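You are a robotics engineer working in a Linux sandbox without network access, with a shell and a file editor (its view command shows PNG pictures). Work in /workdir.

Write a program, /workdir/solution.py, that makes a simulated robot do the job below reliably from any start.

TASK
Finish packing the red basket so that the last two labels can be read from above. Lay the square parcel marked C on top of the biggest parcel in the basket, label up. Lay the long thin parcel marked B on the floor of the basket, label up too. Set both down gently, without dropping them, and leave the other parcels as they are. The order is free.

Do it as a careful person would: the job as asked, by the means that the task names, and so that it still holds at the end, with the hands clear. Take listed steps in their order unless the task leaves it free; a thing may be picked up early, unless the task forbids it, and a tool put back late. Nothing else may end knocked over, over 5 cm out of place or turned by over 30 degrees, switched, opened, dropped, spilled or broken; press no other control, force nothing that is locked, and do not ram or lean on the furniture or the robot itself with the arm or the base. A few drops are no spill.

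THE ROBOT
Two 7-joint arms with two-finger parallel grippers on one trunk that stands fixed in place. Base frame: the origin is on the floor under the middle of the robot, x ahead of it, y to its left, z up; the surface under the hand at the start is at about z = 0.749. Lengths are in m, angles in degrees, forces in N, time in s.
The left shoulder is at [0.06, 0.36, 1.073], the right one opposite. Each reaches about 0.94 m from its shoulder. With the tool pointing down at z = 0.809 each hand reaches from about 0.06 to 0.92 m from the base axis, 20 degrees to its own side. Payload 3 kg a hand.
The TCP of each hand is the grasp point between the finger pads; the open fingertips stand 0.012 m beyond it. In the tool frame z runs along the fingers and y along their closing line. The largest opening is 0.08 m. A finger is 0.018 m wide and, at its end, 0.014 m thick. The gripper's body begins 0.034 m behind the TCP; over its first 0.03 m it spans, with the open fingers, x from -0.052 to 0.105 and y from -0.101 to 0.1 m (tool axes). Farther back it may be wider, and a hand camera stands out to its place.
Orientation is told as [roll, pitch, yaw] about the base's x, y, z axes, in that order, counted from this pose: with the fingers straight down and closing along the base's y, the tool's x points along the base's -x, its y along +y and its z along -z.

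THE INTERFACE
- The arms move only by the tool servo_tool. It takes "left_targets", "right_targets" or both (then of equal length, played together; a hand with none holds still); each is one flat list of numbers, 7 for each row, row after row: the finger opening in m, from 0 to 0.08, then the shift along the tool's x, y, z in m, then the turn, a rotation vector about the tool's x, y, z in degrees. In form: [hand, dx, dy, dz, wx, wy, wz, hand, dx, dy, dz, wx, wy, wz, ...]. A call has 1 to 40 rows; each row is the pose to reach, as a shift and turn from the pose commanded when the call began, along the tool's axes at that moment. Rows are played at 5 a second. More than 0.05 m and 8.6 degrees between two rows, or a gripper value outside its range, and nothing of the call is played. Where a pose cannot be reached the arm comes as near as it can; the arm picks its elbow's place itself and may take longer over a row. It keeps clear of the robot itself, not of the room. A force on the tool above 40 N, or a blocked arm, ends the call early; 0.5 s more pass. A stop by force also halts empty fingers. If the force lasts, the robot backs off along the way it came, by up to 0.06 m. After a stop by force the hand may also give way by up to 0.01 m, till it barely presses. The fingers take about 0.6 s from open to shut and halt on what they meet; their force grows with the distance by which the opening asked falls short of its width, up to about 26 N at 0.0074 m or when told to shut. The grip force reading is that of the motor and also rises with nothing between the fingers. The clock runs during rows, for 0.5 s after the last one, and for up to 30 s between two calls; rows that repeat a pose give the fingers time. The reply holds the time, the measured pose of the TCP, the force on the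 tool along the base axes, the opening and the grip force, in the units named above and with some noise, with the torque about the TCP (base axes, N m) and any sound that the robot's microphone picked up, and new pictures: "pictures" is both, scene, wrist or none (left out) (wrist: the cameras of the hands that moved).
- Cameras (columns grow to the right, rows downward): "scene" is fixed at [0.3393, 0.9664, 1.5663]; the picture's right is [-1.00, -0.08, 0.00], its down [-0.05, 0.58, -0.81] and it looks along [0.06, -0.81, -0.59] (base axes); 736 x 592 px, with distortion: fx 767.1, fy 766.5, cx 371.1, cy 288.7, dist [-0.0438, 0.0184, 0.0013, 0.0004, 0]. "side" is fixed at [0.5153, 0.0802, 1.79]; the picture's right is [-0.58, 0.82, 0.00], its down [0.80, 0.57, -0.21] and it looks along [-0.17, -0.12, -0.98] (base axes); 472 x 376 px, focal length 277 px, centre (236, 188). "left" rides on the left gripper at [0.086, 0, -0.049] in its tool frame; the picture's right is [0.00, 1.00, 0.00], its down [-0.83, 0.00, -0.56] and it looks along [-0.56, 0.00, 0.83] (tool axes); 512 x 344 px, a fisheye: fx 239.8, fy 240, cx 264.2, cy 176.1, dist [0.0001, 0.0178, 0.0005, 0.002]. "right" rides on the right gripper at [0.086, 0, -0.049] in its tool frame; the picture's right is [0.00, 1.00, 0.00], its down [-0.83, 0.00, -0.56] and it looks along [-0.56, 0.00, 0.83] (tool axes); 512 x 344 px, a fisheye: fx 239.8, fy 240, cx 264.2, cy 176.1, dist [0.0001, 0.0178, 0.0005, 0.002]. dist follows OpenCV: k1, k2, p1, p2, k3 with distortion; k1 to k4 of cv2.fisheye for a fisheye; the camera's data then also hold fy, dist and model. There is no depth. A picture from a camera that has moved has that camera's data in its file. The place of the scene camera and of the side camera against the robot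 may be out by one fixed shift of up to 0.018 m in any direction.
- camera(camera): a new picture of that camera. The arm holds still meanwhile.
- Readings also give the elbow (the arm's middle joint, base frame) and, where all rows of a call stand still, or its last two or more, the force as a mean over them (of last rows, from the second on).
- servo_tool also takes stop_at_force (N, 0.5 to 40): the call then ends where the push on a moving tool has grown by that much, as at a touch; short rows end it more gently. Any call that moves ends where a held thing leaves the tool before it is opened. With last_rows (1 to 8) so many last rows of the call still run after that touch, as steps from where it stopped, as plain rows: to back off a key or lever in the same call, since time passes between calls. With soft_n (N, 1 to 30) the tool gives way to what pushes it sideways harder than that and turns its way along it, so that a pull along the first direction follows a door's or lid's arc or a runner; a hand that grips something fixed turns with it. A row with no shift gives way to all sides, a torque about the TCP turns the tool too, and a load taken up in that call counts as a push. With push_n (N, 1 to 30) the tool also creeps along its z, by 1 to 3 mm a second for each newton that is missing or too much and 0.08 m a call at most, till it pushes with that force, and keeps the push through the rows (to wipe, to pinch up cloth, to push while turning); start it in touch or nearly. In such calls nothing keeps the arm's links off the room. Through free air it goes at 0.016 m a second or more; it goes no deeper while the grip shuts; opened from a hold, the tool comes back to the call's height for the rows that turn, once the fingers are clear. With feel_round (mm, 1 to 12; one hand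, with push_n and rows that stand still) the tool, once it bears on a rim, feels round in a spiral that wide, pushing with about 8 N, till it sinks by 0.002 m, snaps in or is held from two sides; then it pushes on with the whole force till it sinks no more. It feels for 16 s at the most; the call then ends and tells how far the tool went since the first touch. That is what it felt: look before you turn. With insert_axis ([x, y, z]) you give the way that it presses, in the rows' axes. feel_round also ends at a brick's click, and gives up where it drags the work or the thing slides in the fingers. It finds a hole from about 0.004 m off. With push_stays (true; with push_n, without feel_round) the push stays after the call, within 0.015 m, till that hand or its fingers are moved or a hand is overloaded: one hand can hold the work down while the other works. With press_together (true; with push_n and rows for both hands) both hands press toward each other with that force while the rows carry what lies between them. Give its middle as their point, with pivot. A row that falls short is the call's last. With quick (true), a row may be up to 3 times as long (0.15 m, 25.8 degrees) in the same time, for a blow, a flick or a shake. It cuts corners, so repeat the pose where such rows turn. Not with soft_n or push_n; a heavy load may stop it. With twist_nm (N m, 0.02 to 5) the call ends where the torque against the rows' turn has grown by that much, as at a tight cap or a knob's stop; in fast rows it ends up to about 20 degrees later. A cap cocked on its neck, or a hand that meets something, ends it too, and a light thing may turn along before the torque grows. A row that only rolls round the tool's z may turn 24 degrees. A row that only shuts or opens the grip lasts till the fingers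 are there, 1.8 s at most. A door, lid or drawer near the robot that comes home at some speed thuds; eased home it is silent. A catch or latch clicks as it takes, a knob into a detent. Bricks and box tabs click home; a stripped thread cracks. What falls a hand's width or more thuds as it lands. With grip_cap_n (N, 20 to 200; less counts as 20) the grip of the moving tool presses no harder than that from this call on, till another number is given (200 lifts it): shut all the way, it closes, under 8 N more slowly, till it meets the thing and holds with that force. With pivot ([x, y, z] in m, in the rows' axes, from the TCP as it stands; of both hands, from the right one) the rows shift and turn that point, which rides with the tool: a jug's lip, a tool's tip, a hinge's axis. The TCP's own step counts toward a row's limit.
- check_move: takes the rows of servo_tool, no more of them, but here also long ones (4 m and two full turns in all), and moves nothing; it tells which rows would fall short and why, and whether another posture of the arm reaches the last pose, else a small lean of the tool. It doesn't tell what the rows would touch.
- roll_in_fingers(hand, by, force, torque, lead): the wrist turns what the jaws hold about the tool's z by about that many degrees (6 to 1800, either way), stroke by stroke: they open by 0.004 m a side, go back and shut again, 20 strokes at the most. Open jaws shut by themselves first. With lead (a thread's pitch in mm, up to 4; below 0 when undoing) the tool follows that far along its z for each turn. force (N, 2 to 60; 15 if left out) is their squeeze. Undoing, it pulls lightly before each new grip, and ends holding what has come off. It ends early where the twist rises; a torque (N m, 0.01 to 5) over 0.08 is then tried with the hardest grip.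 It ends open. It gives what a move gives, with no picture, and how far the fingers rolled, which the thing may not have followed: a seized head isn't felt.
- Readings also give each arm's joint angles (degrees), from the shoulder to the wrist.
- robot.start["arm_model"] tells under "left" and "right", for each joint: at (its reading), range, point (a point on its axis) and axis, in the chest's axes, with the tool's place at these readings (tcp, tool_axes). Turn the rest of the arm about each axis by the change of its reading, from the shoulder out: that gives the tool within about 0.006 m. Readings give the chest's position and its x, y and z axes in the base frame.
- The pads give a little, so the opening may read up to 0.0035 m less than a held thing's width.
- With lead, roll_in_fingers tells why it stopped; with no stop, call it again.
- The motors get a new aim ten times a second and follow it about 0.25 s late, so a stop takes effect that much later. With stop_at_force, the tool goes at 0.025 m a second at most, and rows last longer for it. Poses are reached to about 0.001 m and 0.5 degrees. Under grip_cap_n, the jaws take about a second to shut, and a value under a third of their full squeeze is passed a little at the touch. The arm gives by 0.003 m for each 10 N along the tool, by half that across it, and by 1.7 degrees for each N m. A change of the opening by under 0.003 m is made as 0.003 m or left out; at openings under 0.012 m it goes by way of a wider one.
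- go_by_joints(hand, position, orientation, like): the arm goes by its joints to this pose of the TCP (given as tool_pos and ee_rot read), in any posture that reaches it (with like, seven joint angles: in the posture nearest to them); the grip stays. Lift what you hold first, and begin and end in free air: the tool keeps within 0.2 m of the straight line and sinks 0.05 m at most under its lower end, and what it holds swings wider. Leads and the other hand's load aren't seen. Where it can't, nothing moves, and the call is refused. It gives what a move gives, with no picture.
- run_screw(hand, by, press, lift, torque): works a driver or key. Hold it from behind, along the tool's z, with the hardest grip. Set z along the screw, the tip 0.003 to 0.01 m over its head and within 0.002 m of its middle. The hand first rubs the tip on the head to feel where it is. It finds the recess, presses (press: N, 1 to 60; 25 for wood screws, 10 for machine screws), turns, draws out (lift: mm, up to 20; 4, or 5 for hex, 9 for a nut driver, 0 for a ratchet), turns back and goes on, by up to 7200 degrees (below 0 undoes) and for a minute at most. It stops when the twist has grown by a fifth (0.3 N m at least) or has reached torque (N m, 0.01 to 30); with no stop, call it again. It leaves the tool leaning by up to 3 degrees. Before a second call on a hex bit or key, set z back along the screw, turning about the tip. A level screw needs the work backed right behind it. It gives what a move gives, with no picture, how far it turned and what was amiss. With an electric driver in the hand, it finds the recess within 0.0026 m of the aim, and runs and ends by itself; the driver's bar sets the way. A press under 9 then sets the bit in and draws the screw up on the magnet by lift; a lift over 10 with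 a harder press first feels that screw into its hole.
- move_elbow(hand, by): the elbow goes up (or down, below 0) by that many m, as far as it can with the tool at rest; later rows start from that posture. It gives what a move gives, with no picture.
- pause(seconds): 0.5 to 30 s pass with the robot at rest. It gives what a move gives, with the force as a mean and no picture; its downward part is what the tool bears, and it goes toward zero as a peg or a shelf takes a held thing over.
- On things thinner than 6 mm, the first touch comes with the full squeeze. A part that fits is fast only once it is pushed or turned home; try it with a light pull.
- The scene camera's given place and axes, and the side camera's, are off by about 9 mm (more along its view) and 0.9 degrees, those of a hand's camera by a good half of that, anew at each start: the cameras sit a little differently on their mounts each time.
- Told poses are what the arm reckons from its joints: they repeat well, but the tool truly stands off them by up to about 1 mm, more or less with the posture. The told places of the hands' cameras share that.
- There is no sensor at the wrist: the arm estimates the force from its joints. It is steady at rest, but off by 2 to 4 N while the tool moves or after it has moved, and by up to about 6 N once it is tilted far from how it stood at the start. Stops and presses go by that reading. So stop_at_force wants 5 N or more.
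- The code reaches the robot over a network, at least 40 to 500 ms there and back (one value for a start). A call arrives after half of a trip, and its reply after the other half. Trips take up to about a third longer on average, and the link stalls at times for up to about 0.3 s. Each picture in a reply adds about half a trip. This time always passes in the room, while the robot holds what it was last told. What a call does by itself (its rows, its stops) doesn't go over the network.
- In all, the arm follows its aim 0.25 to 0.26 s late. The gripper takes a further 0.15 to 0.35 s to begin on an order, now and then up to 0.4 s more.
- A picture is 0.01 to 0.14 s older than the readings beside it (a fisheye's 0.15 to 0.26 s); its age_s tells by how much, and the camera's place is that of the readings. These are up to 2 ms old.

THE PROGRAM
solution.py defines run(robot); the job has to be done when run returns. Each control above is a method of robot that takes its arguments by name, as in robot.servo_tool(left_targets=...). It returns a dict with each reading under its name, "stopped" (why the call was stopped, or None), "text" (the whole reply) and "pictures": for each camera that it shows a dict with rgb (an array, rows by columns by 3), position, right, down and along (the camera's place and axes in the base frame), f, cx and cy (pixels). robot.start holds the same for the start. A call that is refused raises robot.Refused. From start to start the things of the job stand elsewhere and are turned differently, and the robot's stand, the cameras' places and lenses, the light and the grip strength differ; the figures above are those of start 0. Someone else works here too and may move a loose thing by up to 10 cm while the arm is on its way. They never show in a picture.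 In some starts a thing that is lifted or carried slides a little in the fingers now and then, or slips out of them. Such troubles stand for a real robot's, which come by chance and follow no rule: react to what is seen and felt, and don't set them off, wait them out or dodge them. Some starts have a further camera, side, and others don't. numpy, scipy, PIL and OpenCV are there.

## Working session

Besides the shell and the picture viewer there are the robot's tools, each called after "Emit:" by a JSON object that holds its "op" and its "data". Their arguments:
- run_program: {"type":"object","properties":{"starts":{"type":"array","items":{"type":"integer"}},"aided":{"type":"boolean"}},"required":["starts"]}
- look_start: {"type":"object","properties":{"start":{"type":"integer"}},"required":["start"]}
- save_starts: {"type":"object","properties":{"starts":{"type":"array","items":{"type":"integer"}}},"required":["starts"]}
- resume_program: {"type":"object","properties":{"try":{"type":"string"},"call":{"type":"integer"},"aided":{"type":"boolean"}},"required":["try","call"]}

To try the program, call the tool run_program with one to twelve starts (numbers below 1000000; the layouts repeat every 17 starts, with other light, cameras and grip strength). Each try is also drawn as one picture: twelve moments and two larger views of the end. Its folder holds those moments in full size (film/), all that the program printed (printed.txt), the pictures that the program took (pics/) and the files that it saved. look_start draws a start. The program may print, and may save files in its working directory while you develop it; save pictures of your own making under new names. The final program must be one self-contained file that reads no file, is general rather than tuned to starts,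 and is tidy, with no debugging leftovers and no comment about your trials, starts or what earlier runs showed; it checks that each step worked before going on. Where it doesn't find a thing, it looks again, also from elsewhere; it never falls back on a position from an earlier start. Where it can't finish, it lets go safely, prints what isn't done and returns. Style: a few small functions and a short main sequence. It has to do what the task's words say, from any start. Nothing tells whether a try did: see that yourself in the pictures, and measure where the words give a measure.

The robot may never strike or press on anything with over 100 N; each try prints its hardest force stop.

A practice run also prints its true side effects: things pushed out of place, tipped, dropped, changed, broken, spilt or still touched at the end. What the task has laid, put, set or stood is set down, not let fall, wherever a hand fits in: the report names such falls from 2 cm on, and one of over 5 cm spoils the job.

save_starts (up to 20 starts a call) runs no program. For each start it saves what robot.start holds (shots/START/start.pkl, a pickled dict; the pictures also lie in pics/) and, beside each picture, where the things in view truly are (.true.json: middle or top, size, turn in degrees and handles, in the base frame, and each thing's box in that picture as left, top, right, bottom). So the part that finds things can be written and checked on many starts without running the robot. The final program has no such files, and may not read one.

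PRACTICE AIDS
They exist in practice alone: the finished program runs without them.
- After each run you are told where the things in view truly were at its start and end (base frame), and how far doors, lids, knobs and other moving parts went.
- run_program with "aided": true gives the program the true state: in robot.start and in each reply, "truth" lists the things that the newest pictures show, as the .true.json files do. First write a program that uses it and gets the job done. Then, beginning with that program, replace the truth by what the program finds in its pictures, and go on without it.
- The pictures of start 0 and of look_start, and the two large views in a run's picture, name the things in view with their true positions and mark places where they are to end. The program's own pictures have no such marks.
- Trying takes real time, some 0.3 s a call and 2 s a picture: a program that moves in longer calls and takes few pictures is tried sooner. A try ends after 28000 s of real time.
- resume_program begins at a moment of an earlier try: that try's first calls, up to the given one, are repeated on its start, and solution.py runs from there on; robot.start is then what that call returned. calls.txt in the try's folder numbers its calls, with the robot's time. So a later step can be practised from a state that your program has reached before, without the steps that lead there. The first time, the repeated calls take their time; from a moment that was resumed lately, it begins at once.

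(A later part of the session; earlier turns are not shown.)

Emit:
{"op": "run_program", "data": {"starts": [102,103,104,105,106,107,108,109,110,111,112,113], "aided": true}}

```text
start 102: the program crashed; ended at 97 s after 47 calls; force stops 0; side effects: none; picture: runs/005_start102/film.png
truly, at the start (base frame, m): square parcel middle [0.303, 0.067, 0.775], turned -167.0 degrees; big parcel middle [0.748, 0.141, 0.795], turned -96.0 degrees; thin stick parcel middle [0.517, -0.316, 0.771], turned -100.0 degrees; red basket top [0.683, 0.093, 0.763], turned -95.0 degrees; red basket middle [0.683, 0.093, 0.819], turned -95.0 degrees; tiny parcel middle [0.696, -0.034, 0.77], turned -6.0 degrees; short roll parcel middle [0.785, -0.021, 0.774], turned -96.0 degrees
truly, at the end (base frame, m): square parcel middle [0.303, 0.067, 0.775], turned -167.0 degrees; big parcel middle [0.748, 0.141, 0.795], turned -96.0 degrees; thin stick parcel middle [0.658, 0.03, 0.775], turned -17.0 degrees; red basket top [0.683, 0.093, 0.763], turned -95.0 degrees; left drawer of the table middle [0.477, 0.222, 0.664], slid to 0.0 (shut 0.0, open 0.31); red basket middle [0.683, 0.093, 0.819], turned -95.0 degrees; tiny parcel middle [0.696, -0.034, 0.77], turned -6.0 degrees
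truly, parts that move: left drawer of the table slides from 0 (shut) to 310 (open) mm: 0 at the start, 0 to 0 on the way, 0 at the end
116
   plan 1.4 [6.58000e-01 3.10000e-02 7.63000e-01 1.64062e+02] True
   grip 44.9 0.049 0.049 0.0 [ 0.5237 -0.2824  0.9479] [ 0.4 -0.5 -0.1]
   grip 53.6 0 0.0291 22.6 [ 0.5234 -0.2817  0.7779] [ 1.1 -0.4 -0.8]
   moved move thin stick parcel [0.517, -0.315, 0.942] -100.0 0 [0.93, 0.954]
   moved move thin stick parcel [0.657, 0.031, 0.941] -16.0 0 [0.929, 0.953]
   over [6.239e-01 4.100e-02 9.479e-01 1.643e+02 2.000e-01] [  19.    33.7   20.    91.   -13.3   57.7 -121.1]
   moved move thin stick parcel [0.658, 0.03, 0.862] -16.0 0 [0.85, 0.875]
   moved move thin stick parcel [0.657, 0.031, 0.785] -16.0 0 [0.773, 0.798]
   moved move thin stick parcel [0.658, 0.03, 0.775] -17.0 0 [0.763, 0.787]
   right 76.3 [6.247e-01 4.080e-02 7.820e-01 1.636e+02 0.000e+00] ["stopped in row 27 (right hand): the force on the tool changed by as much as was asked; the commanded pose now lies on the row's line, as far along as the tool got"] [ 0.8  0.9 -0.6] 0.0291 [  21.2   49.5   16.5   90.6  -18.6   42.6 -117.7]
   grip 77.8 0.036000000000000004 0.036 0.1 [0.6249 0.0408 0.7819] [ 1.1  0.9 -0.9]
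square parcel attempt 0 [ 3.03e-01  6.70e-02  7.59e-01 -1.67e+02] 0
   option left [ 0.303  0.067  0.759 13.   ] Grasp(along=0, height=0.018, lean=0, opening=0.08) 0.0905 [ 0.748  0.141  0.827 -4.688] 0.0284
   plan 0.4 [ 0.748  0.141  0.827 -4.688] True
   grip 94.9 0.08 0.0801 0.0 [0.3027 0.0666 0.9495] [0.  0.6 0.8]
Traceback (most recent call last):
  File "solution.py", line 255, in run
    pack(arms, SQUARE, STICK)
    ~~~~^^^^^^^^^^^^^^^^^^^^^
  File "solution.py", line 216, in pack
    arm.go(tool_pose(start, grasp, 0.06)); arm.look('close ' + parcel.name)
    ~~~~~~^^^^^^^^^^^^^^^^^^^^^^^^^^^^^^^
  File "solution.py", line 121, in go
    if not self.move(goal, step, **options):
           ~~~~~~~~~^^^^^^^^^^^^^^^^^^^^^^^
  File "solution.py", line 109, in move
    note(self.reply, 'move')
    ~~~~^^^^^^^^^^^^^^^^^^^^
  File "solution.py", line 69, in note
    if old and (np.linalg.norm(np.subtract(old['centre'], t['centre'])) > 0.0015 or old['tilt']!=t['tilt']): print('   moved', tag, t['name'], t['centre'], t['yaw'], t['tilt'], t['foot_top_z'])
                                                                                    ~~~^^^^^^^^
KeyError: 'tilt'

start 103: the program ran to its end; ended at 133 s after 69 calls; force stops 0; side effects: none; picture: runs/005_start103/film.png
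truly, at the start (base frame, m): square parcel middle [0.405, 0.294, 0.767], turned 7.0 degrees; big parcel middle [0.75, 0.156, 0.787], turned -89.0 degrees; thin stick parcel middle [0.622, -0.231, 0.763], turned -22.0 degrees; red basket top [0.691, 0.102, 0.755], turned -89.0 degrees; tiny parcel middle [0.717, -0.023, 0.762], turned 0.0 degrees; red basket middle [0.691, 0.102, 0.811], turned -89.0 degrees; short roll parcel middle [0.805, 0.0, 0.766], turned -90.0 degrees
truly, at the end (base frame, m): square parcel middle [0.75, 0.156, 0.835], turned 1.0 degrees; big parcel middle [0.75, 0.156, 0.787], turned -89.0 degrees; thin stick parcel middle [0.673, 0.037, 0.767], turned -11.0 degrees; red basket top [0.691, 0.102, 0.755], turned -89.0 degrees
294 0.751 7.   ] Grasp(along=0, height=0.018, lean=0, opening=0.08) 0.0613 [0.75  0.156 0.819 0.625] 0.0289
   plan 0.4 [0.75  0.156 0.819 0.625] True
   grip 95.0 0.08 0.08 0.1 [0.4046 0.2935 0.941 ] [1.9 2.8 2.5]
   grip 103.7 0 0.0732 29.4 [0.4052 0.2944 0.7699] [ 1.4 -0.3  2.4]
   moved move square parcel [0.404, 0.293, 0.938] 7.0 1 [0.922, 0.955]
   moved move square parcel [0.751, 0.156, 0.936] 1.0 0 [0.92, 0.952]
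   over [0.7512 0.1566 0.9391 1.     0.1   ] [ -4.4  41.6  27.7  81.8 -20.4  61.7  28.1]
   moved move square parcel [0.75, 0.156, 0.847] 1.0 0 [0.83, 0.863]
   moved move square parcel [0.75, 0.156, 0.835] 1.0 0 [0.819, 0.852]
   left 122.0 [0.7502 0.156  0.8385 0.5    0.1   ] ["stopped in row 25 (left hand): the force on the tool changed by as much as was asked; the commanded pose now lies on the row's line, as far along as the tool got"] [1.  2.2 2.5] 0.0732 [ -2.3  49.6  24.2  83.1 -23.   52.3  29.1]
   grip 123.4 0.08 0.08 0.0 [0.7502 0.1559 0.8384] [0.3 1.  1.3]
............................................................................................................................................................................................................................................................................................................................................................................................................................................................................................................................................................................................................................................................................................................................................................................................................................................................................................................................................................................................................................................................................................................................................................................................................................................................................................................................................................................................................................................................................................................................................................

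start 104: the program ran to its end; ended at 179 s after 81 calls; force stops 0; side effects: none; picture: runs/005_start104/film.png
truly, at the start (base frame, m): square parcel middle [0.395, 0.279, 0.764], turned -70.0 degrees; big parcel middle [0.718, 0.141, 0.784], turned -93.0 degrees; thin stick parcel middle [0.386, -0.187, 0.76], turned -81.0 degrees; red basket top [0.656, 0.091, 0.752], turned -93.0 degrees; tiny parcel middle [0.674, -0.036, 0.759], turned -3.0 degrees; red basket middle [0.656, 0.091, 0.808], turned -93.0 degrees; short roll parcel middle [0.763, -0.018, 0.763], turned -93.0 degrees
truly, at the end (base frame, m): square parcel middle [0.718, 0.141, 0.832], turned -3.0 degrees; big parcel middle [0.718, 0.141, 0.784], turned -93.0 degrees; thin stick parcel middle [0.633, 0.028, 0.764], turned -14.0 degrees; red basket top [0.656, 0.091, 0.752], turned -93.0 degrees
18, lean=-10, opening=0.08) 0.0152 [ 0.718  0.141  0.816 -2.812] 0.0282
   plan 0.5 [ 0.718  0.141  0.816 -2.812] True
   grip 130.8 0.08 0.0801 0.0 [0.3949 0.2794 0.9381] [0.4 0.4 0.5]
   grip 141.8 0 0.0731 31.5 [0.3951 0.279  0.7657] [ 0.2 -0.1  1.7]
   moved move square parcel [0.395, 0.28, 0.937] -70.0 0 [0.921, 0.953]
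   moved move square parcel [0.719, 0.14, 0.935] -3.0 0 [0.919, 0.952]
   over [ 0.7188  0.1403  0.9373 -2.8    -9.6   ] [ 18.7  29.2   0.2 100.5  -4.1  41.2  18.9]
   moved move square parcel [0.718, 0.141, 0.844] -3.0 0 [0.828, 0.86]
   moved move square parcel [0.718, 0.141, 0.832] -3.0 0 [0.816, 0.848]
   left 164.3 [  0.7178   0.141    0.8337  -2.8    -10.1   ] ["stopped in row 30 (left hand): the force on the tool changed by as much as was asked; the commanded pose now lies on the row's line, as far along as the tool got"] [-0.1 -0.8  0.1] 0.0731 [ 19.1  39.1  -0.5 101.2  -5.   30.1  20. ]
   grip 165.8 0.08 0.0801 0.1 [0.7178 0.141  0.8337] [-0.1 -0.8 -0.3]
............................................................................................................................................................................................................................................................................................................................................................................................................................................................................................................................................................................................................................................................................................................................................................................................................................................................................................................................................................................................................................................................................................................................................................................................................................................................................................................................................................................................................................................................................................................................................................

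start 105: the program ran to its end; ended at 148 s after 70 calls; force stops 0; side effects: none; picture: runs/005_start105/film.png
truly, at the start (base frame, m): square parcel middle [0.359, 0.469, 0.775], turned -177.0 degrees; big parcel middle [0.711, 0.132, 0.795], turned -92.0 degrees; thin stick parcel middle [0.503, -0.157, 0.771], turned -141.0 degrees; red basket top [0.649, 0.081, 0.763], turned -92.0 degrees; tiny parcel middle [0.669, -0.045, 0.77], turned -3.0 degrees; red basket middle [0.649, 0.081, 0.819], turned -92.0 degrees; short roll parcel middle [0.758, -0.027, 0.774], turned -93.0 degrees
truly, at the end (base frame, m): square parcel middle [0.711, 0.132, 0.843], turned 178.0 degrees; big parcel middle [0.711, 0.132, 0.795], turned -92.0 degrees; thin stick parcel middle [0.615, 0.073, 0.775], turned -81.0 degrees; red basket top [0.649, 0.081, 0.763], turned -92.0 degrees
8, lean=0, opening=0.08) 0.0283 [ 0.711  0.132  0.827 -1.875] 0.0288
   plan 0.4 [ 0.711  0.132  0.827 -1.875] True
   grip 106.0 0.08 0.0799 0.0 [0.3591 0.4691 0.9492] [ 0.8 -1.3  0. ]
   grip 115.0 0 0.0732 39.9 [0.3593 0.4698 0.777 ] [ 0.9 -0.9  1.2]
   moved move square parcel [0.359, 0.468, 0.948] -177.0 0 [0.931, 0.964]
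   moved move square parcel [0.71, 0.131, 0.948] 178.0 0 [0.932, 0.964]
   over [ 0.7105  0.1315  0.9498 -1.8     0.    ] [  4.8  32.7  17.5  91.8 -11.1  57.2  24. ]
   moved move square parcel [0.711, 0.132, 0.856] 178.0 0 [0.84, 0.872]
   moved move square parcel [0.711, 0.132, 0.843] 178.0 0 [0.827, 0.859]
   left 137.1 [ 0.711   0.1319  0.8448 -2.2    -0.1   ] ["stopped in row 33 (left hand): the force on the tool changed by as much as was asked; the commanded pose now lies on the row's line, as far along as the tool got"] [ 1.5 -2.1 -1.9] 0.0732 [  5.1  42.   16.6  93.1 -15.1  47.   25.8]
   grip 138.5 0.08 0.0799 0.0 [0.711  0.132  0.8448] [ 1.7 -2.1 -2.3]
............................................................................................................................................................................................................................................................................................................................................................................................................................................................................................................................................................................................................................................................................................................................................................................................................................................................................................................................................................................................................................................................................................................................................................................................................................................................................................................................................................................................................................................................................................................................................................

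start 106: the program ran to its end; ended at 129 s after 69 calls; force stops 0; side effects: none; picture: runs/005_start106/film.png
truly, at the start (base frame, m): square parcel middle [0.402, 0.299, 0.767], turned 27.0 degrees; big parcel middle [0.726, 0.172, 0.787], turned -94.0 degrees; thin stick parcel middle [0.363, -0.246, 0.763], turned -98.0 degrees; red basket top [0.664, 0.122, 0.755], turned -93.0 degrees; tiny parcel middle [0.681, -0.005, 0.762], turned -4.0 degrees; red basket middle [0.664, 0.122, 0.811], turned -93.0 degrees; short roll parcel middle [0.77, 0.012, 0.766], turned -94.0 degrees
truly, at the end (base frame, m): square parcel middle [0.726, 0.172, 0.835], turned -3.0 degrees; big parcel middle [0.727, 0.172, 0.787], turned -94.0 degrees; thin stick parcel middle [0.641, 0.059, 0.767], turned -14.0 degrees; red basket top [0.664, 0.122, 0.755], turned -93.0 degrees
t=0.018, lean=0, opening=0.08) 0.0383 [ 0.726  0.172  0.819 -2.812] 0.0288
   plan 0.5 [ 0.726  0.172  0.819 -2.812] True
   grip 91.2 0.08 0.0801 0.0 [0.4016 0.2995 0.9416] [-1.1 -0.5 -1. ]
   grip 99.9 0 0.0731 36.8 [0.4021 0.2987 0.7685] [-0.3 -0.2  1.1]
   moved move square parcel [0.402, 0.299, 0.94] 27.0 0 [0.923, 0.956]
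   moved move square parcel [0.726, 0.172, 0.939] -3.0 0 [0.923, 0.955]
   over [ 0.7263  0.1719  0.9405 -2.6     0.    ] [-13.4  38.4  36.2  90.7 -25.   59.1  27.3]
   moved move square parcel [0.726, 0.173, 0.848] -3.0 0 [0.832, 0.864]
   moved move square parcel [0.726, 0.172, 0.835] -3.0 0 [0.819, 0.852]
   left 118.5 [ 0.7263  0.1723  0.8369 -3.1     0.1   ] ["stopped in row 28 (left hand): the force on the tool changed by as much as was asked; the commanded pose now lies on the row's line, as far along as the tool got"] [ 1.  -0.6  1.9] 0.0731 [-10.7  47.6  32.1  91.1 -30.7  50.5  29.8]
   grip 119.8 0.08 0.0801 0.0 [0.7263 0.1722 0.8369] [-0.5 -0.3  1.6]
............................................................................................................................................................................................................................................................................................................................................................................................................................................................................................................................................................................................................................................................................................................................................................................................................................................................................................................................................................................................................................................................................................................................................................................................................................................................................................................................................................................................................................................................................................................................................................

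start 107: the program ran to its end; ended at 163 s after 69 calls; force stops 0; side effects: none; picture: runs/005_start107/film.png
truly, at the start (base frame, m): square parcel middle [0.432, 0.032, 0.767], turned 132.0 degrees; big parcel middle [0.727, 0.041, 0.787], turned -98.0 degrees; thin stick parcel middle [0.334, -0.498, 0.763], turned -136.0 degrees; red basket top [0.66, -0.004, 0.755], turned -98.0 degrees; red basket middle [0.66, -0.004, 0.811], turned -98.0 degrees; tiny parcel middle [0.667, -0.131, 0.762], turned -9.0 degrees
truly, at the end (base frame, m): square parcel middle [0.727, 0.041, 0.835], turned 172.0 degrees; big parcel middle [0.727, 0.041, 0.787], turned -98.0 degrees; thin stick parcel middle [0.631, -0.065, 0.767], turned -20.0 degrees; red basket top [0.66, -0.004, 0.755], turned -98.0 degrees
=0.018, lean=-10, opening=0.08) 0.0122 [ 0.727  0.041  0.819 -7.812] 0.0276
   plan 0.5 [ 0.727  0.041  0.819 -7.812] True
   grip 113.0 0.08 0.0801 0.2 [0.4205 0.0454 0.941 ] [1.5 1.5 0.8]
   grip 124.8 0 0.0731 20.7 [0.4204 0.0456 0.7691] [1.7 2.6 1. ]
   moved move square parcel [0.432, 0.033, 0.939] 132.0 0 [0.923, 0.956]
   moved move square parcel [0.727, 0.04, 0.939] 172.0 0 [0.923, 0.956]
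   over [  0.7097   0.0423   0.9408  -7.9    -10.3   ] [ 11.6  34.9  17.9  92.4 -18.6  45.5  29.7]
   moved move square parcel [0.727, 0.041, 0.847] 172.0 0 [0.831, 0.864]
   moved move square parcel [0.727, 0.041, 0.836] 172.0 0 [0.819, 0.852]
   left 147.0 [ 0.7094  0.0436  0.837  -7.9    -9.9   ] ["stopped in row 30 (left hand): the force on the tool changed by as much as was asked; the commanded pose now lies on the row's line, as far along as the tool got"] [0.9 0.8 2.2] 0.0731 [ 13.9  44.4  14.4  92.3 -21.5  36.4  32. ]
   grip 148.7 0.08 0.0801 0.1 [0.7094 0.0436 0.837 ] [0.9 0.8 1.6]
............................................................................................................................................................................................................................................................................................................................................................................................................................................................................................................................................................................................................................................................................................................................................................................................................................................................................................................................................................................................................................................................................................................................................................................................................................................................................................................................................................................................................................................................................................................................................................

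start 108: the program crashed; ended at 9 s after 5 calls; force stops 0; side effects: none; picture: runs/005_start108/film.png
truly, at the start (base frame, m): square parcel middle [0.316, 0.335, 0.773], turned 49.0 degrees; big parcel middle [0.737, 0.111, 0.793], turned -88.0 degrees; thin stick parcel middle [0.396, -0.405, 0.769], turned -163.0 degrees; red basket top [0.679, 0.055, 0.761], turned -87.0 degrees; tiny parcel middle [0.709, -0.069, 0.768], turned 2.0 degrees; red basket middle [0.679, 0.055, 0.817], turned -87.0 degrees; short roll parcel middle [0.796, -0.044, 0.772], turned -88.0 degrees; left drawer of the table middle [0.458, 0.155, 0.662], slid to 0.0 (shut 0.0, open 0.31)
truly, at the end (base frame, m): square parcel middle [0.316, 0.335, 0.773], turned 49.0 degrees; big parcel middle [0.737, 0.111, 0.793], turned -88.0 degrees; thin stick parcel middle [0.396, -0.405, 0.769], turned -163.0 degrees; red basket top [0.679, 0.055, 0.761], turned -87.0 degrees; red basket middle [0.679, 0.055, 0.817], turned -87.0 degrees; left drawer of the table middle [0.458, 0.155, 0.662], slid to 0.0 (shut 0.0, open 0.31)
truly, parts that move: left drawer of the table slides from 0 (shut) to 310 (open) mm: 0 at the start, 0 to 0 on the way, 0 at the end
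Traceback (most recent call last):
  File "solution.py", line 249, in run
    arm.go(np.array([0.40, 0.12 * arm.sign, 1.08, -20 * arm.sign, 10])); arm.look('survey')
    ~~~~~~^^^^^^^^^^^^^^^^^^^^^^^^^^^^^^^^^^^^^^^^^^^^^^^^^^^^^^^^^^^^^
  File "solution.py", line 121, in go
    if not self.move(goal, step, **options):
           ~~~~~~~~~^^^^^^^^^^^^^^^^^^^^^^^
  File "solution.py", line 109, in move
    note(self.reply, 'move')
    ~~~~^^^^^^^^^^^^^^^^^^^^
  File "solution.py", line 69, in note
    if old and (np.linalg.norm(np.subtract(old['centre'], t['centre'])) > 0.0015 or old['tilt']!=t['tilt']): print('   moved', tag, t['name'], t['centre'], t['yaw'], t['tilt'], t['foot_top_z'])
                                                                                    ~~~^^^^^^^^
KeyError: 'tilt'

start 109: the program crashed; ended at 9 s after 6 calls; force stops 0; side effects: none; picture: runs/005_start109/film.png
truly, at the start (base frame, m): square parcel middle [0.483, 0.341, 0.774], turned 50.0 degrees; big parcel middle [0.778, 0.059, 0.794], turned -97.0 degrees; thin stick parcel middle [0.332, -0.037, 0.77], turned -105.0 degrees; red basket top [0.712, 0.013, 0.762], turned -97.0 degrees; red basket middle [0.712, 0.013, 0.818], turned -97.0 degrees; tiny parcel middle [0.721, -0.114, 0.769], turned -7.0 degrees
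truly, at the end (base frame, m): square parcel middle [0.483, 0.341, 0.774], turned 50.0 degrees; big parcel middle [0.778, 0.059, 0.794], turned -97.0 degrees; thin stick parcel middle [0.332, -0.037, 0.77], turned -105.0 degrees; red basket top [0.712, 0.013, 0.762], turned -97.0 degrees; red basket middle [0.712, 0.013, 0.818], turned -97.0 degrees; left drawer of the table middle [0.509, 0.148, 0.664], slid to 0.0 (shut 0.0, open 0.31)
truly, parts that move: left drawer of the table slides from 0 (shut) to 310 (open) mm: 0 at the start, 0 to 0 on the way, 0 at the end
Traceback (most recent call last):
  File "solution.py", line 249, in run
    arm.go(np.array([0.40, 0.12 * arm.sign, 1.08, -20 * arm.sign, 10])); arm.look('survey')
                                                                         ~~~~~~~~^^^^^^^^^^
  File "solution.py", line 135, in look
    r = self.robot.camera(camera=self.side); note(r, tag)
                                             ~~~~^^^^^^^^
  File "solution.py", line 69, in note
    if old and (np.linalg.norm(np.subtract(old['centre'], t['centre'])) > 0.0015 or old['tilt']!=t['tilt']): print('   moved', tag, t['name'], t['centre'], t['yaw'], t['tilt'], t['foot_top_z'])
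                                                                                    ~~~^^^^^^^^
KeyError: 'tilt'

start 110: the program ran to its end; ended at 133 s after 69 calls; force stops 0; side effects: none; picture: runs/005_start110/film.png
truly, at the start (base frame, m): square parcel middle [0.331, 0.158, 0.769], turned 42.0 degrees; big parcel middle [0.695, 0.148, 0.789], turned -95.0 degrees; thin stick parcel middle [0.461, -0.235, 0.765], turned -11.0 degrees; red basket top [0.631, 0.099, 0.757], turned -94.0 degrees; red basket middle [0.631, 0.099, 0.813], turned -94.0 degrees; tiny parcel middle [0.646, -0.028, 0.764], turned -5.0 degrees; short roll parcel middle [0.735, -0.013, 0.768], turned -95.0 degrees
truly, at the end (base frame, m): square parcel middle [0.695, 0.148, 0.837], turned -4.0 degrees; big parcel middle [0.695, 0.148, 0.789], turned -95.0 degrees; thin stick parcel middle [0.606, 0.036, 0.769], turned -15.0 degrees; red basket top [0.631, 0.099, 0.757], turned -94.0 degrees
7 -132.5]
   moved grip thin stick parcel [0.606, 0.036, 0.769] -15.0 0 [0.757, 0.781]
   grip 75.2 0.036000000000000004 0.036 0.0 [0.5723 0.0455 0.7828] [-2.2  2.3 -1.3]
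square parcel attempt 0 [ 0.331  0.158  0.753 42.   ] 0
   option left [ 0.331  0.158  0.753 42.   ] Grasp(along=0, height=0.018, lean=0, opening=0.08) 0.0479 [ 0.695  0.148  0.821 -3.75 ] 0.0286
   plan 0.4 [ 0.695  0.148  0.821 -3.75 ] True
   grip 91.5 0.08 0.08 0.0 [0.3303 0.1584 0.9426] [-0.4 -1.1  0.8]
   grip 100.7 0 0.0735 19.8 [0.3308 0.158  0.7711] [-0.2 -1.6  2.4]
   moved move square parcel [0.331, 0.159, 0.941] 42.0 0 [0.925, 0.957]
   moved move square parcel [0.695, 0.149, 0.941] -4.0 0 [0.925, 0.958]
   over [ 0.6951  0.1483  0.9439 -3.5    -0.3   ] [-10.3  33.   33.7  97.5 -21.4  55.8  27.8]
   moved move square parcel [0.695, 0.148, 0.848] -4.0 0 [0.832, 0.864]
   moved move square parcel [0.695, 0.148, 0.837] -4.0 0 [0.821, 0.853]
   grip 122.9 0.08 0.08 0.0 [0.695  0.1473 0.8392] [ 0.8 -0.2 -0.9]
............................................................................................................................................................................................................................................................................................................................................................................................................................................................................................................................................................................................................................................................................................................................................................................................................................................................................................................................................................................................................................................................................................................................................................................................................................................................................................................................................................................................................................................................................................................................................................

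start 111: the program ran to its end; ended at 164 s after 69 calls; force stops 0; side effects: none; picture: runs/005_start111/film.png
truly, at the start (base frame, m): square parcel middle [0.393, -0.042, 0.769], turned -115.0 degrees; big parcel middle [0.715, 0.152, 0.789], turned -95.0 degrees; thin stick parcel middle [0.324, -0.422, 0.765], turned 63.0 degrees; red basket top [0.651, 0.104, 0.757], turned -94.0 degrees; red basket middle [0.652, 0.104, 0.813], turned -94.0 degrees; tiny parcel middle [0.666, -0.023, 0.764], turned -5.0 degrees; short roll parcel middle [0.756, -0.009, 0.768], turned -95.0 degrees
truly, at the end (base frame, m): square parcel middle [0.715, 0.152, 0.837], turned 177.0 degrees; big parcel middle [0.715, 0.152, 0.789], turned -95.0 degrees; thin stick parcel middle [0.641, 0.038, 0.769], turned 167.0 degrees; red basket top [0.652, 0.104, 0.757], turned -94.0 degrees

   plan 0.4 [ 7.1500e-01  1.5200e-01  8.2100e-01 -1.8375e+02] True
   grip 113.4 0.08 0.08 0.0 [ 0.3861 -0.0588  0.9429] [-0.4  2.  -0.5]
   grip 124.7 0 0.0733 28.6 [ 0.3856 -0.0587  0.7708] [-1.5 -0.4  0.9]
   moved move square parcel [0.394, -0.042, 0.942] -115.0 0 [0.926, 0.958]
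   moved move square parcel [0.715, 0.152, 0.94] 177.0 0 [0.924, 0.956]
   over [ 6.968e-01  1.532e-01  9.416e-01 -1.837e+02  1.960e+01] [  -5.8   24.9   24.7  113.1  -30.8   27.9 -143.2]
   moved move square parcel [0.716, 0.152, 0.849] 177.0 0 [0.833, 0.865]
   moved move square parcel [0.715, 0.152, 0.837] 177.0 0 [0.821, 0.853]
   left 147.2 [ 6.967e-01  1.529e-01  8.388e-01 -1.837e+02  2.010e+01] ["stopped in row 30 (left hand): the force on the tool changed by as much as was asked; the commanded pose now lies on the row's line, as far along as the tool got"] [-1.5  0.1  1. ] 0.0733 [   1.    36.    15.6  111.2  -41.9   18.  -133.2]
   grip 148.8 0.08 0.08 0.1 [0.6967 0.1529 0.8388] [-1.4 -0.2  0.4]
............................................................................................................................................................................................................................................................................................................................................................................................................................................................................................................................................................................................................................................................................................................................................................................................................................................................................................................................................................................................................................................................................................................................................................................................................................................................................................................................................................................................................................................................................................................................................................

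start 112: the program crashed; ended at 103 s after 49 calls; force stops 0; side effects: none; picture: runs/005_start112/film.png
truly, at the start (base frame, m): square parcel middle [0.275, 0.22, 0.757], turned -17.0 degrees; big parcel middle [0.712, 0.137, 0.777], turned -93.0 degrees; thin stick parcel middle [0.359, -0.368, 0.753], turned -19.0 degrees; red basket top [0.65, 0.086, 0.745], turned -93.0 degrees; red basket middle [0.65, 0.086, 0.801], turned -93.0 degrees; tiny parcel middle [0.669, -0.04, 0.752], turned -3.0 degrees
truly, at the end (base frame, m): square parcel middle [0.275, 0.22, 0.757], turned -17.0 degrees; big parcel middle [0.712, 0.137, 0.777], turned -93.0 degrees; thin stick parcel middle [0.627, 0.023, 0.757], turned 167.0 degrees; red basket top [0.65, 0.086, 0.745], turned -93.0 degrees; left drawer of the table middle [0.438, 0.205, 0.647], slid to 0.0 (shut 0.0, open 0.31); red basket middle [0.65, 0.086, 0.801], turned -93.0 degrees
truly, parts that move: left drawer of the table slides from 0 (shut) to 310 (open) mm: 0 at the start, 0 to 0 on the way, 0 at the end
-01 2.30000e-02 7.45000e-01 1.66562e+02] True
   grip 44.8 0.049 0.049 0.1 [ 0.3919 -0.38    0.9312] [-0.2  0.5  0.5]
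   grip 54.7 0 0.0289 38.8 [ 0.3923 -0.3797  0.759 ] [-0.4  0.3  0.2]
   moved move thin stick parcel [0.358, -0.367, 0.925] -19.0 0 [0.913, 0.937]
   moved move thin stick parcel [0.626, 0.024, 0.925] 167.0 0 [0.913, 0.937]
   over [5.912e-01 3.200e-02 9.306e-01 1.669e+02 1.000e-01] [  14.7   30.5   24.9  100.3  -15.8   52.8 -120.8]
   moved move thin stick parcel [0.626, 0.024, 0.845] 167.0 0 [0.832, 0.857]
   moved move thin stick parcel [0.627, 0.024, 0.77] 167.0 0 [0.757, 0.782]
   moved move thin stick parcel [0.627, 0.023, 0.758] 167.0 0 [0.745, 0.77]
   right 81.2 [5.933e-01 3.110e-02 7.631e-01 1.665e+02 1.000e-01] ["stopped in row 29 (right hand): the force on the tool changed by as much as was asked; the commanded pose now lies on the row's line, as far along as the tool got"] [-1.7 -0.1  0.7] 0.0289 [  18.5   47.9   19.1   98.2  -23.4   37.7 -116.1]
   grip 82.5 0.036000000000000004 0.0357 0.1 [0.5933 0.0312 0.763 ] [-1.4 -0.1  0.2]
square parcel attempt 0 [  0.275   0.22    0.741 -17.   ] 0
   option left [  0.275   0.22    0.741 -17.   ] Grasp(along=0, height=0.018, lean=20, opening=0.08) 0.0352 [ 7.12000e-01  1.37000e-01  8.09000e-01 -1.82812e+02] 0.0264
   plan 0.5 [ 7.12000e-01  1.37000e-01  8.09000e-01 -1.82812e+02] True
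   grip 99.3 0.08 0.0799 0.0 [0.2738 0.2201 0.9309] [1.5 1.6 1.2]
Traceback (most recent call last):
  File "solution.py", line 255, in run
    pack(arms, SQUARE, STICK)
    ~~~~^^^^^^^^^^^^^^^^^^^^^
  File "solution.py", line 218, in pack
    arm.go(tool_pose(start, grasp, 0.03), 0.01)
    ~~~~~~^^^^^^^^^^^^^^^^^^^^^^^^^^^^^^^^^^^^^
  File "solution.py", line 121, in go
    if not self.move(goal, step, **options):
           ~~~~~~~~~^^^^^^^^^^^^^^^^^^^^^^^
  File "solution.py", line 109, in move
    note(self.reply, 'move')
    ~~~~^^^^^^^^^^^^^^^^^^^^
  File "solution.py", line 69, in note
    if old and (np.linalg.norm(np.subtract(old['centre'], t['centre'])) > 0.0015 or old['tilt']!=t['tilt']): print('   moved', tag, t['name'], t['centre'], t['yaw'], t['tilt'], t['foot_top_z'])
                                                                                    ~~~^^^^^^^^
KeyError: 'tilt'

start 113: the program crashed; ended at 19 s after 10 calls; force stops 0; side effects: none; picture: runs/005_start113/film.png
truly, at the start (base frame, m): square parcel middle [0.367, 0.187, 0.76], turned -55.0 degrees; big parcel middle [0.801, 0.041, 0.78], turned -85.0 degrees; thin stick parcel middle [0.422, -0.205, 0.756], turned 118.0 degrees; red basket top [0.747, -0.018, 0.748], turned -85.0 degrees; red basket middle [0.747, -0.018, 0.804], turned -85.0 degrees
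truly, at the end (base frame, m): square parcel middle [0.367, 0.187, 0.76], turned -55.0 degrees; big parcel middle [0.801, 0.041, 0.78], turned -85.0 degrees; thin stick parcel middle [0.422, -0.205, 0.756], turned 118.0 degrees; red basket top [0.747, -0.018, 0.748], turned -85.0 degrees; red basket middle [0.747, -0.018, 0.804], turned -85.0 degrees; tiny parcel middle [0.783, -0.141, 0.755], turned 5.0 degrees; short roll parcel middle [0.868, -0.111, 0.759], turned -85.0 degrees; left drawer of the table middle [0.52, 0.07, 0.649], slid to 0.0 (shut 0.0, open 0.31)
truly, parts that move: left drawer of the table slides from 0 (shut) to 310 (open) mm: 0 at the start, 0 to 0 on the way, 0 at the end
Traceback (most recent call last):
  File "solution.py", line 252, in run
    arm.move(eye_pose(basket[:3] + [0.02, 0, 0.37], -150 * arm.sign, 22)); arm.look('basket2')
                                                                           ~~~~~~~~^^^^^^^^^^^
  File "solution.py", line 135, in look
    r = self.robot.camera(camera=self.side); note(r, tag)
                                             ~~~~^^^^^^^^
  File "solution.py", line 69, in note
    if old and (np.linalg.norm(np.subtract(old['centre'], t['centre'])) > 0.0015 or old['tilt']!=t['tilt']): print('   moved', tag, t['name'], t['centre'], t['yaw'], t['tilt'], t['foot_top_z'])
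                                                                                    ~~~^^^^^^^^
KeyError: 'tilt'
```

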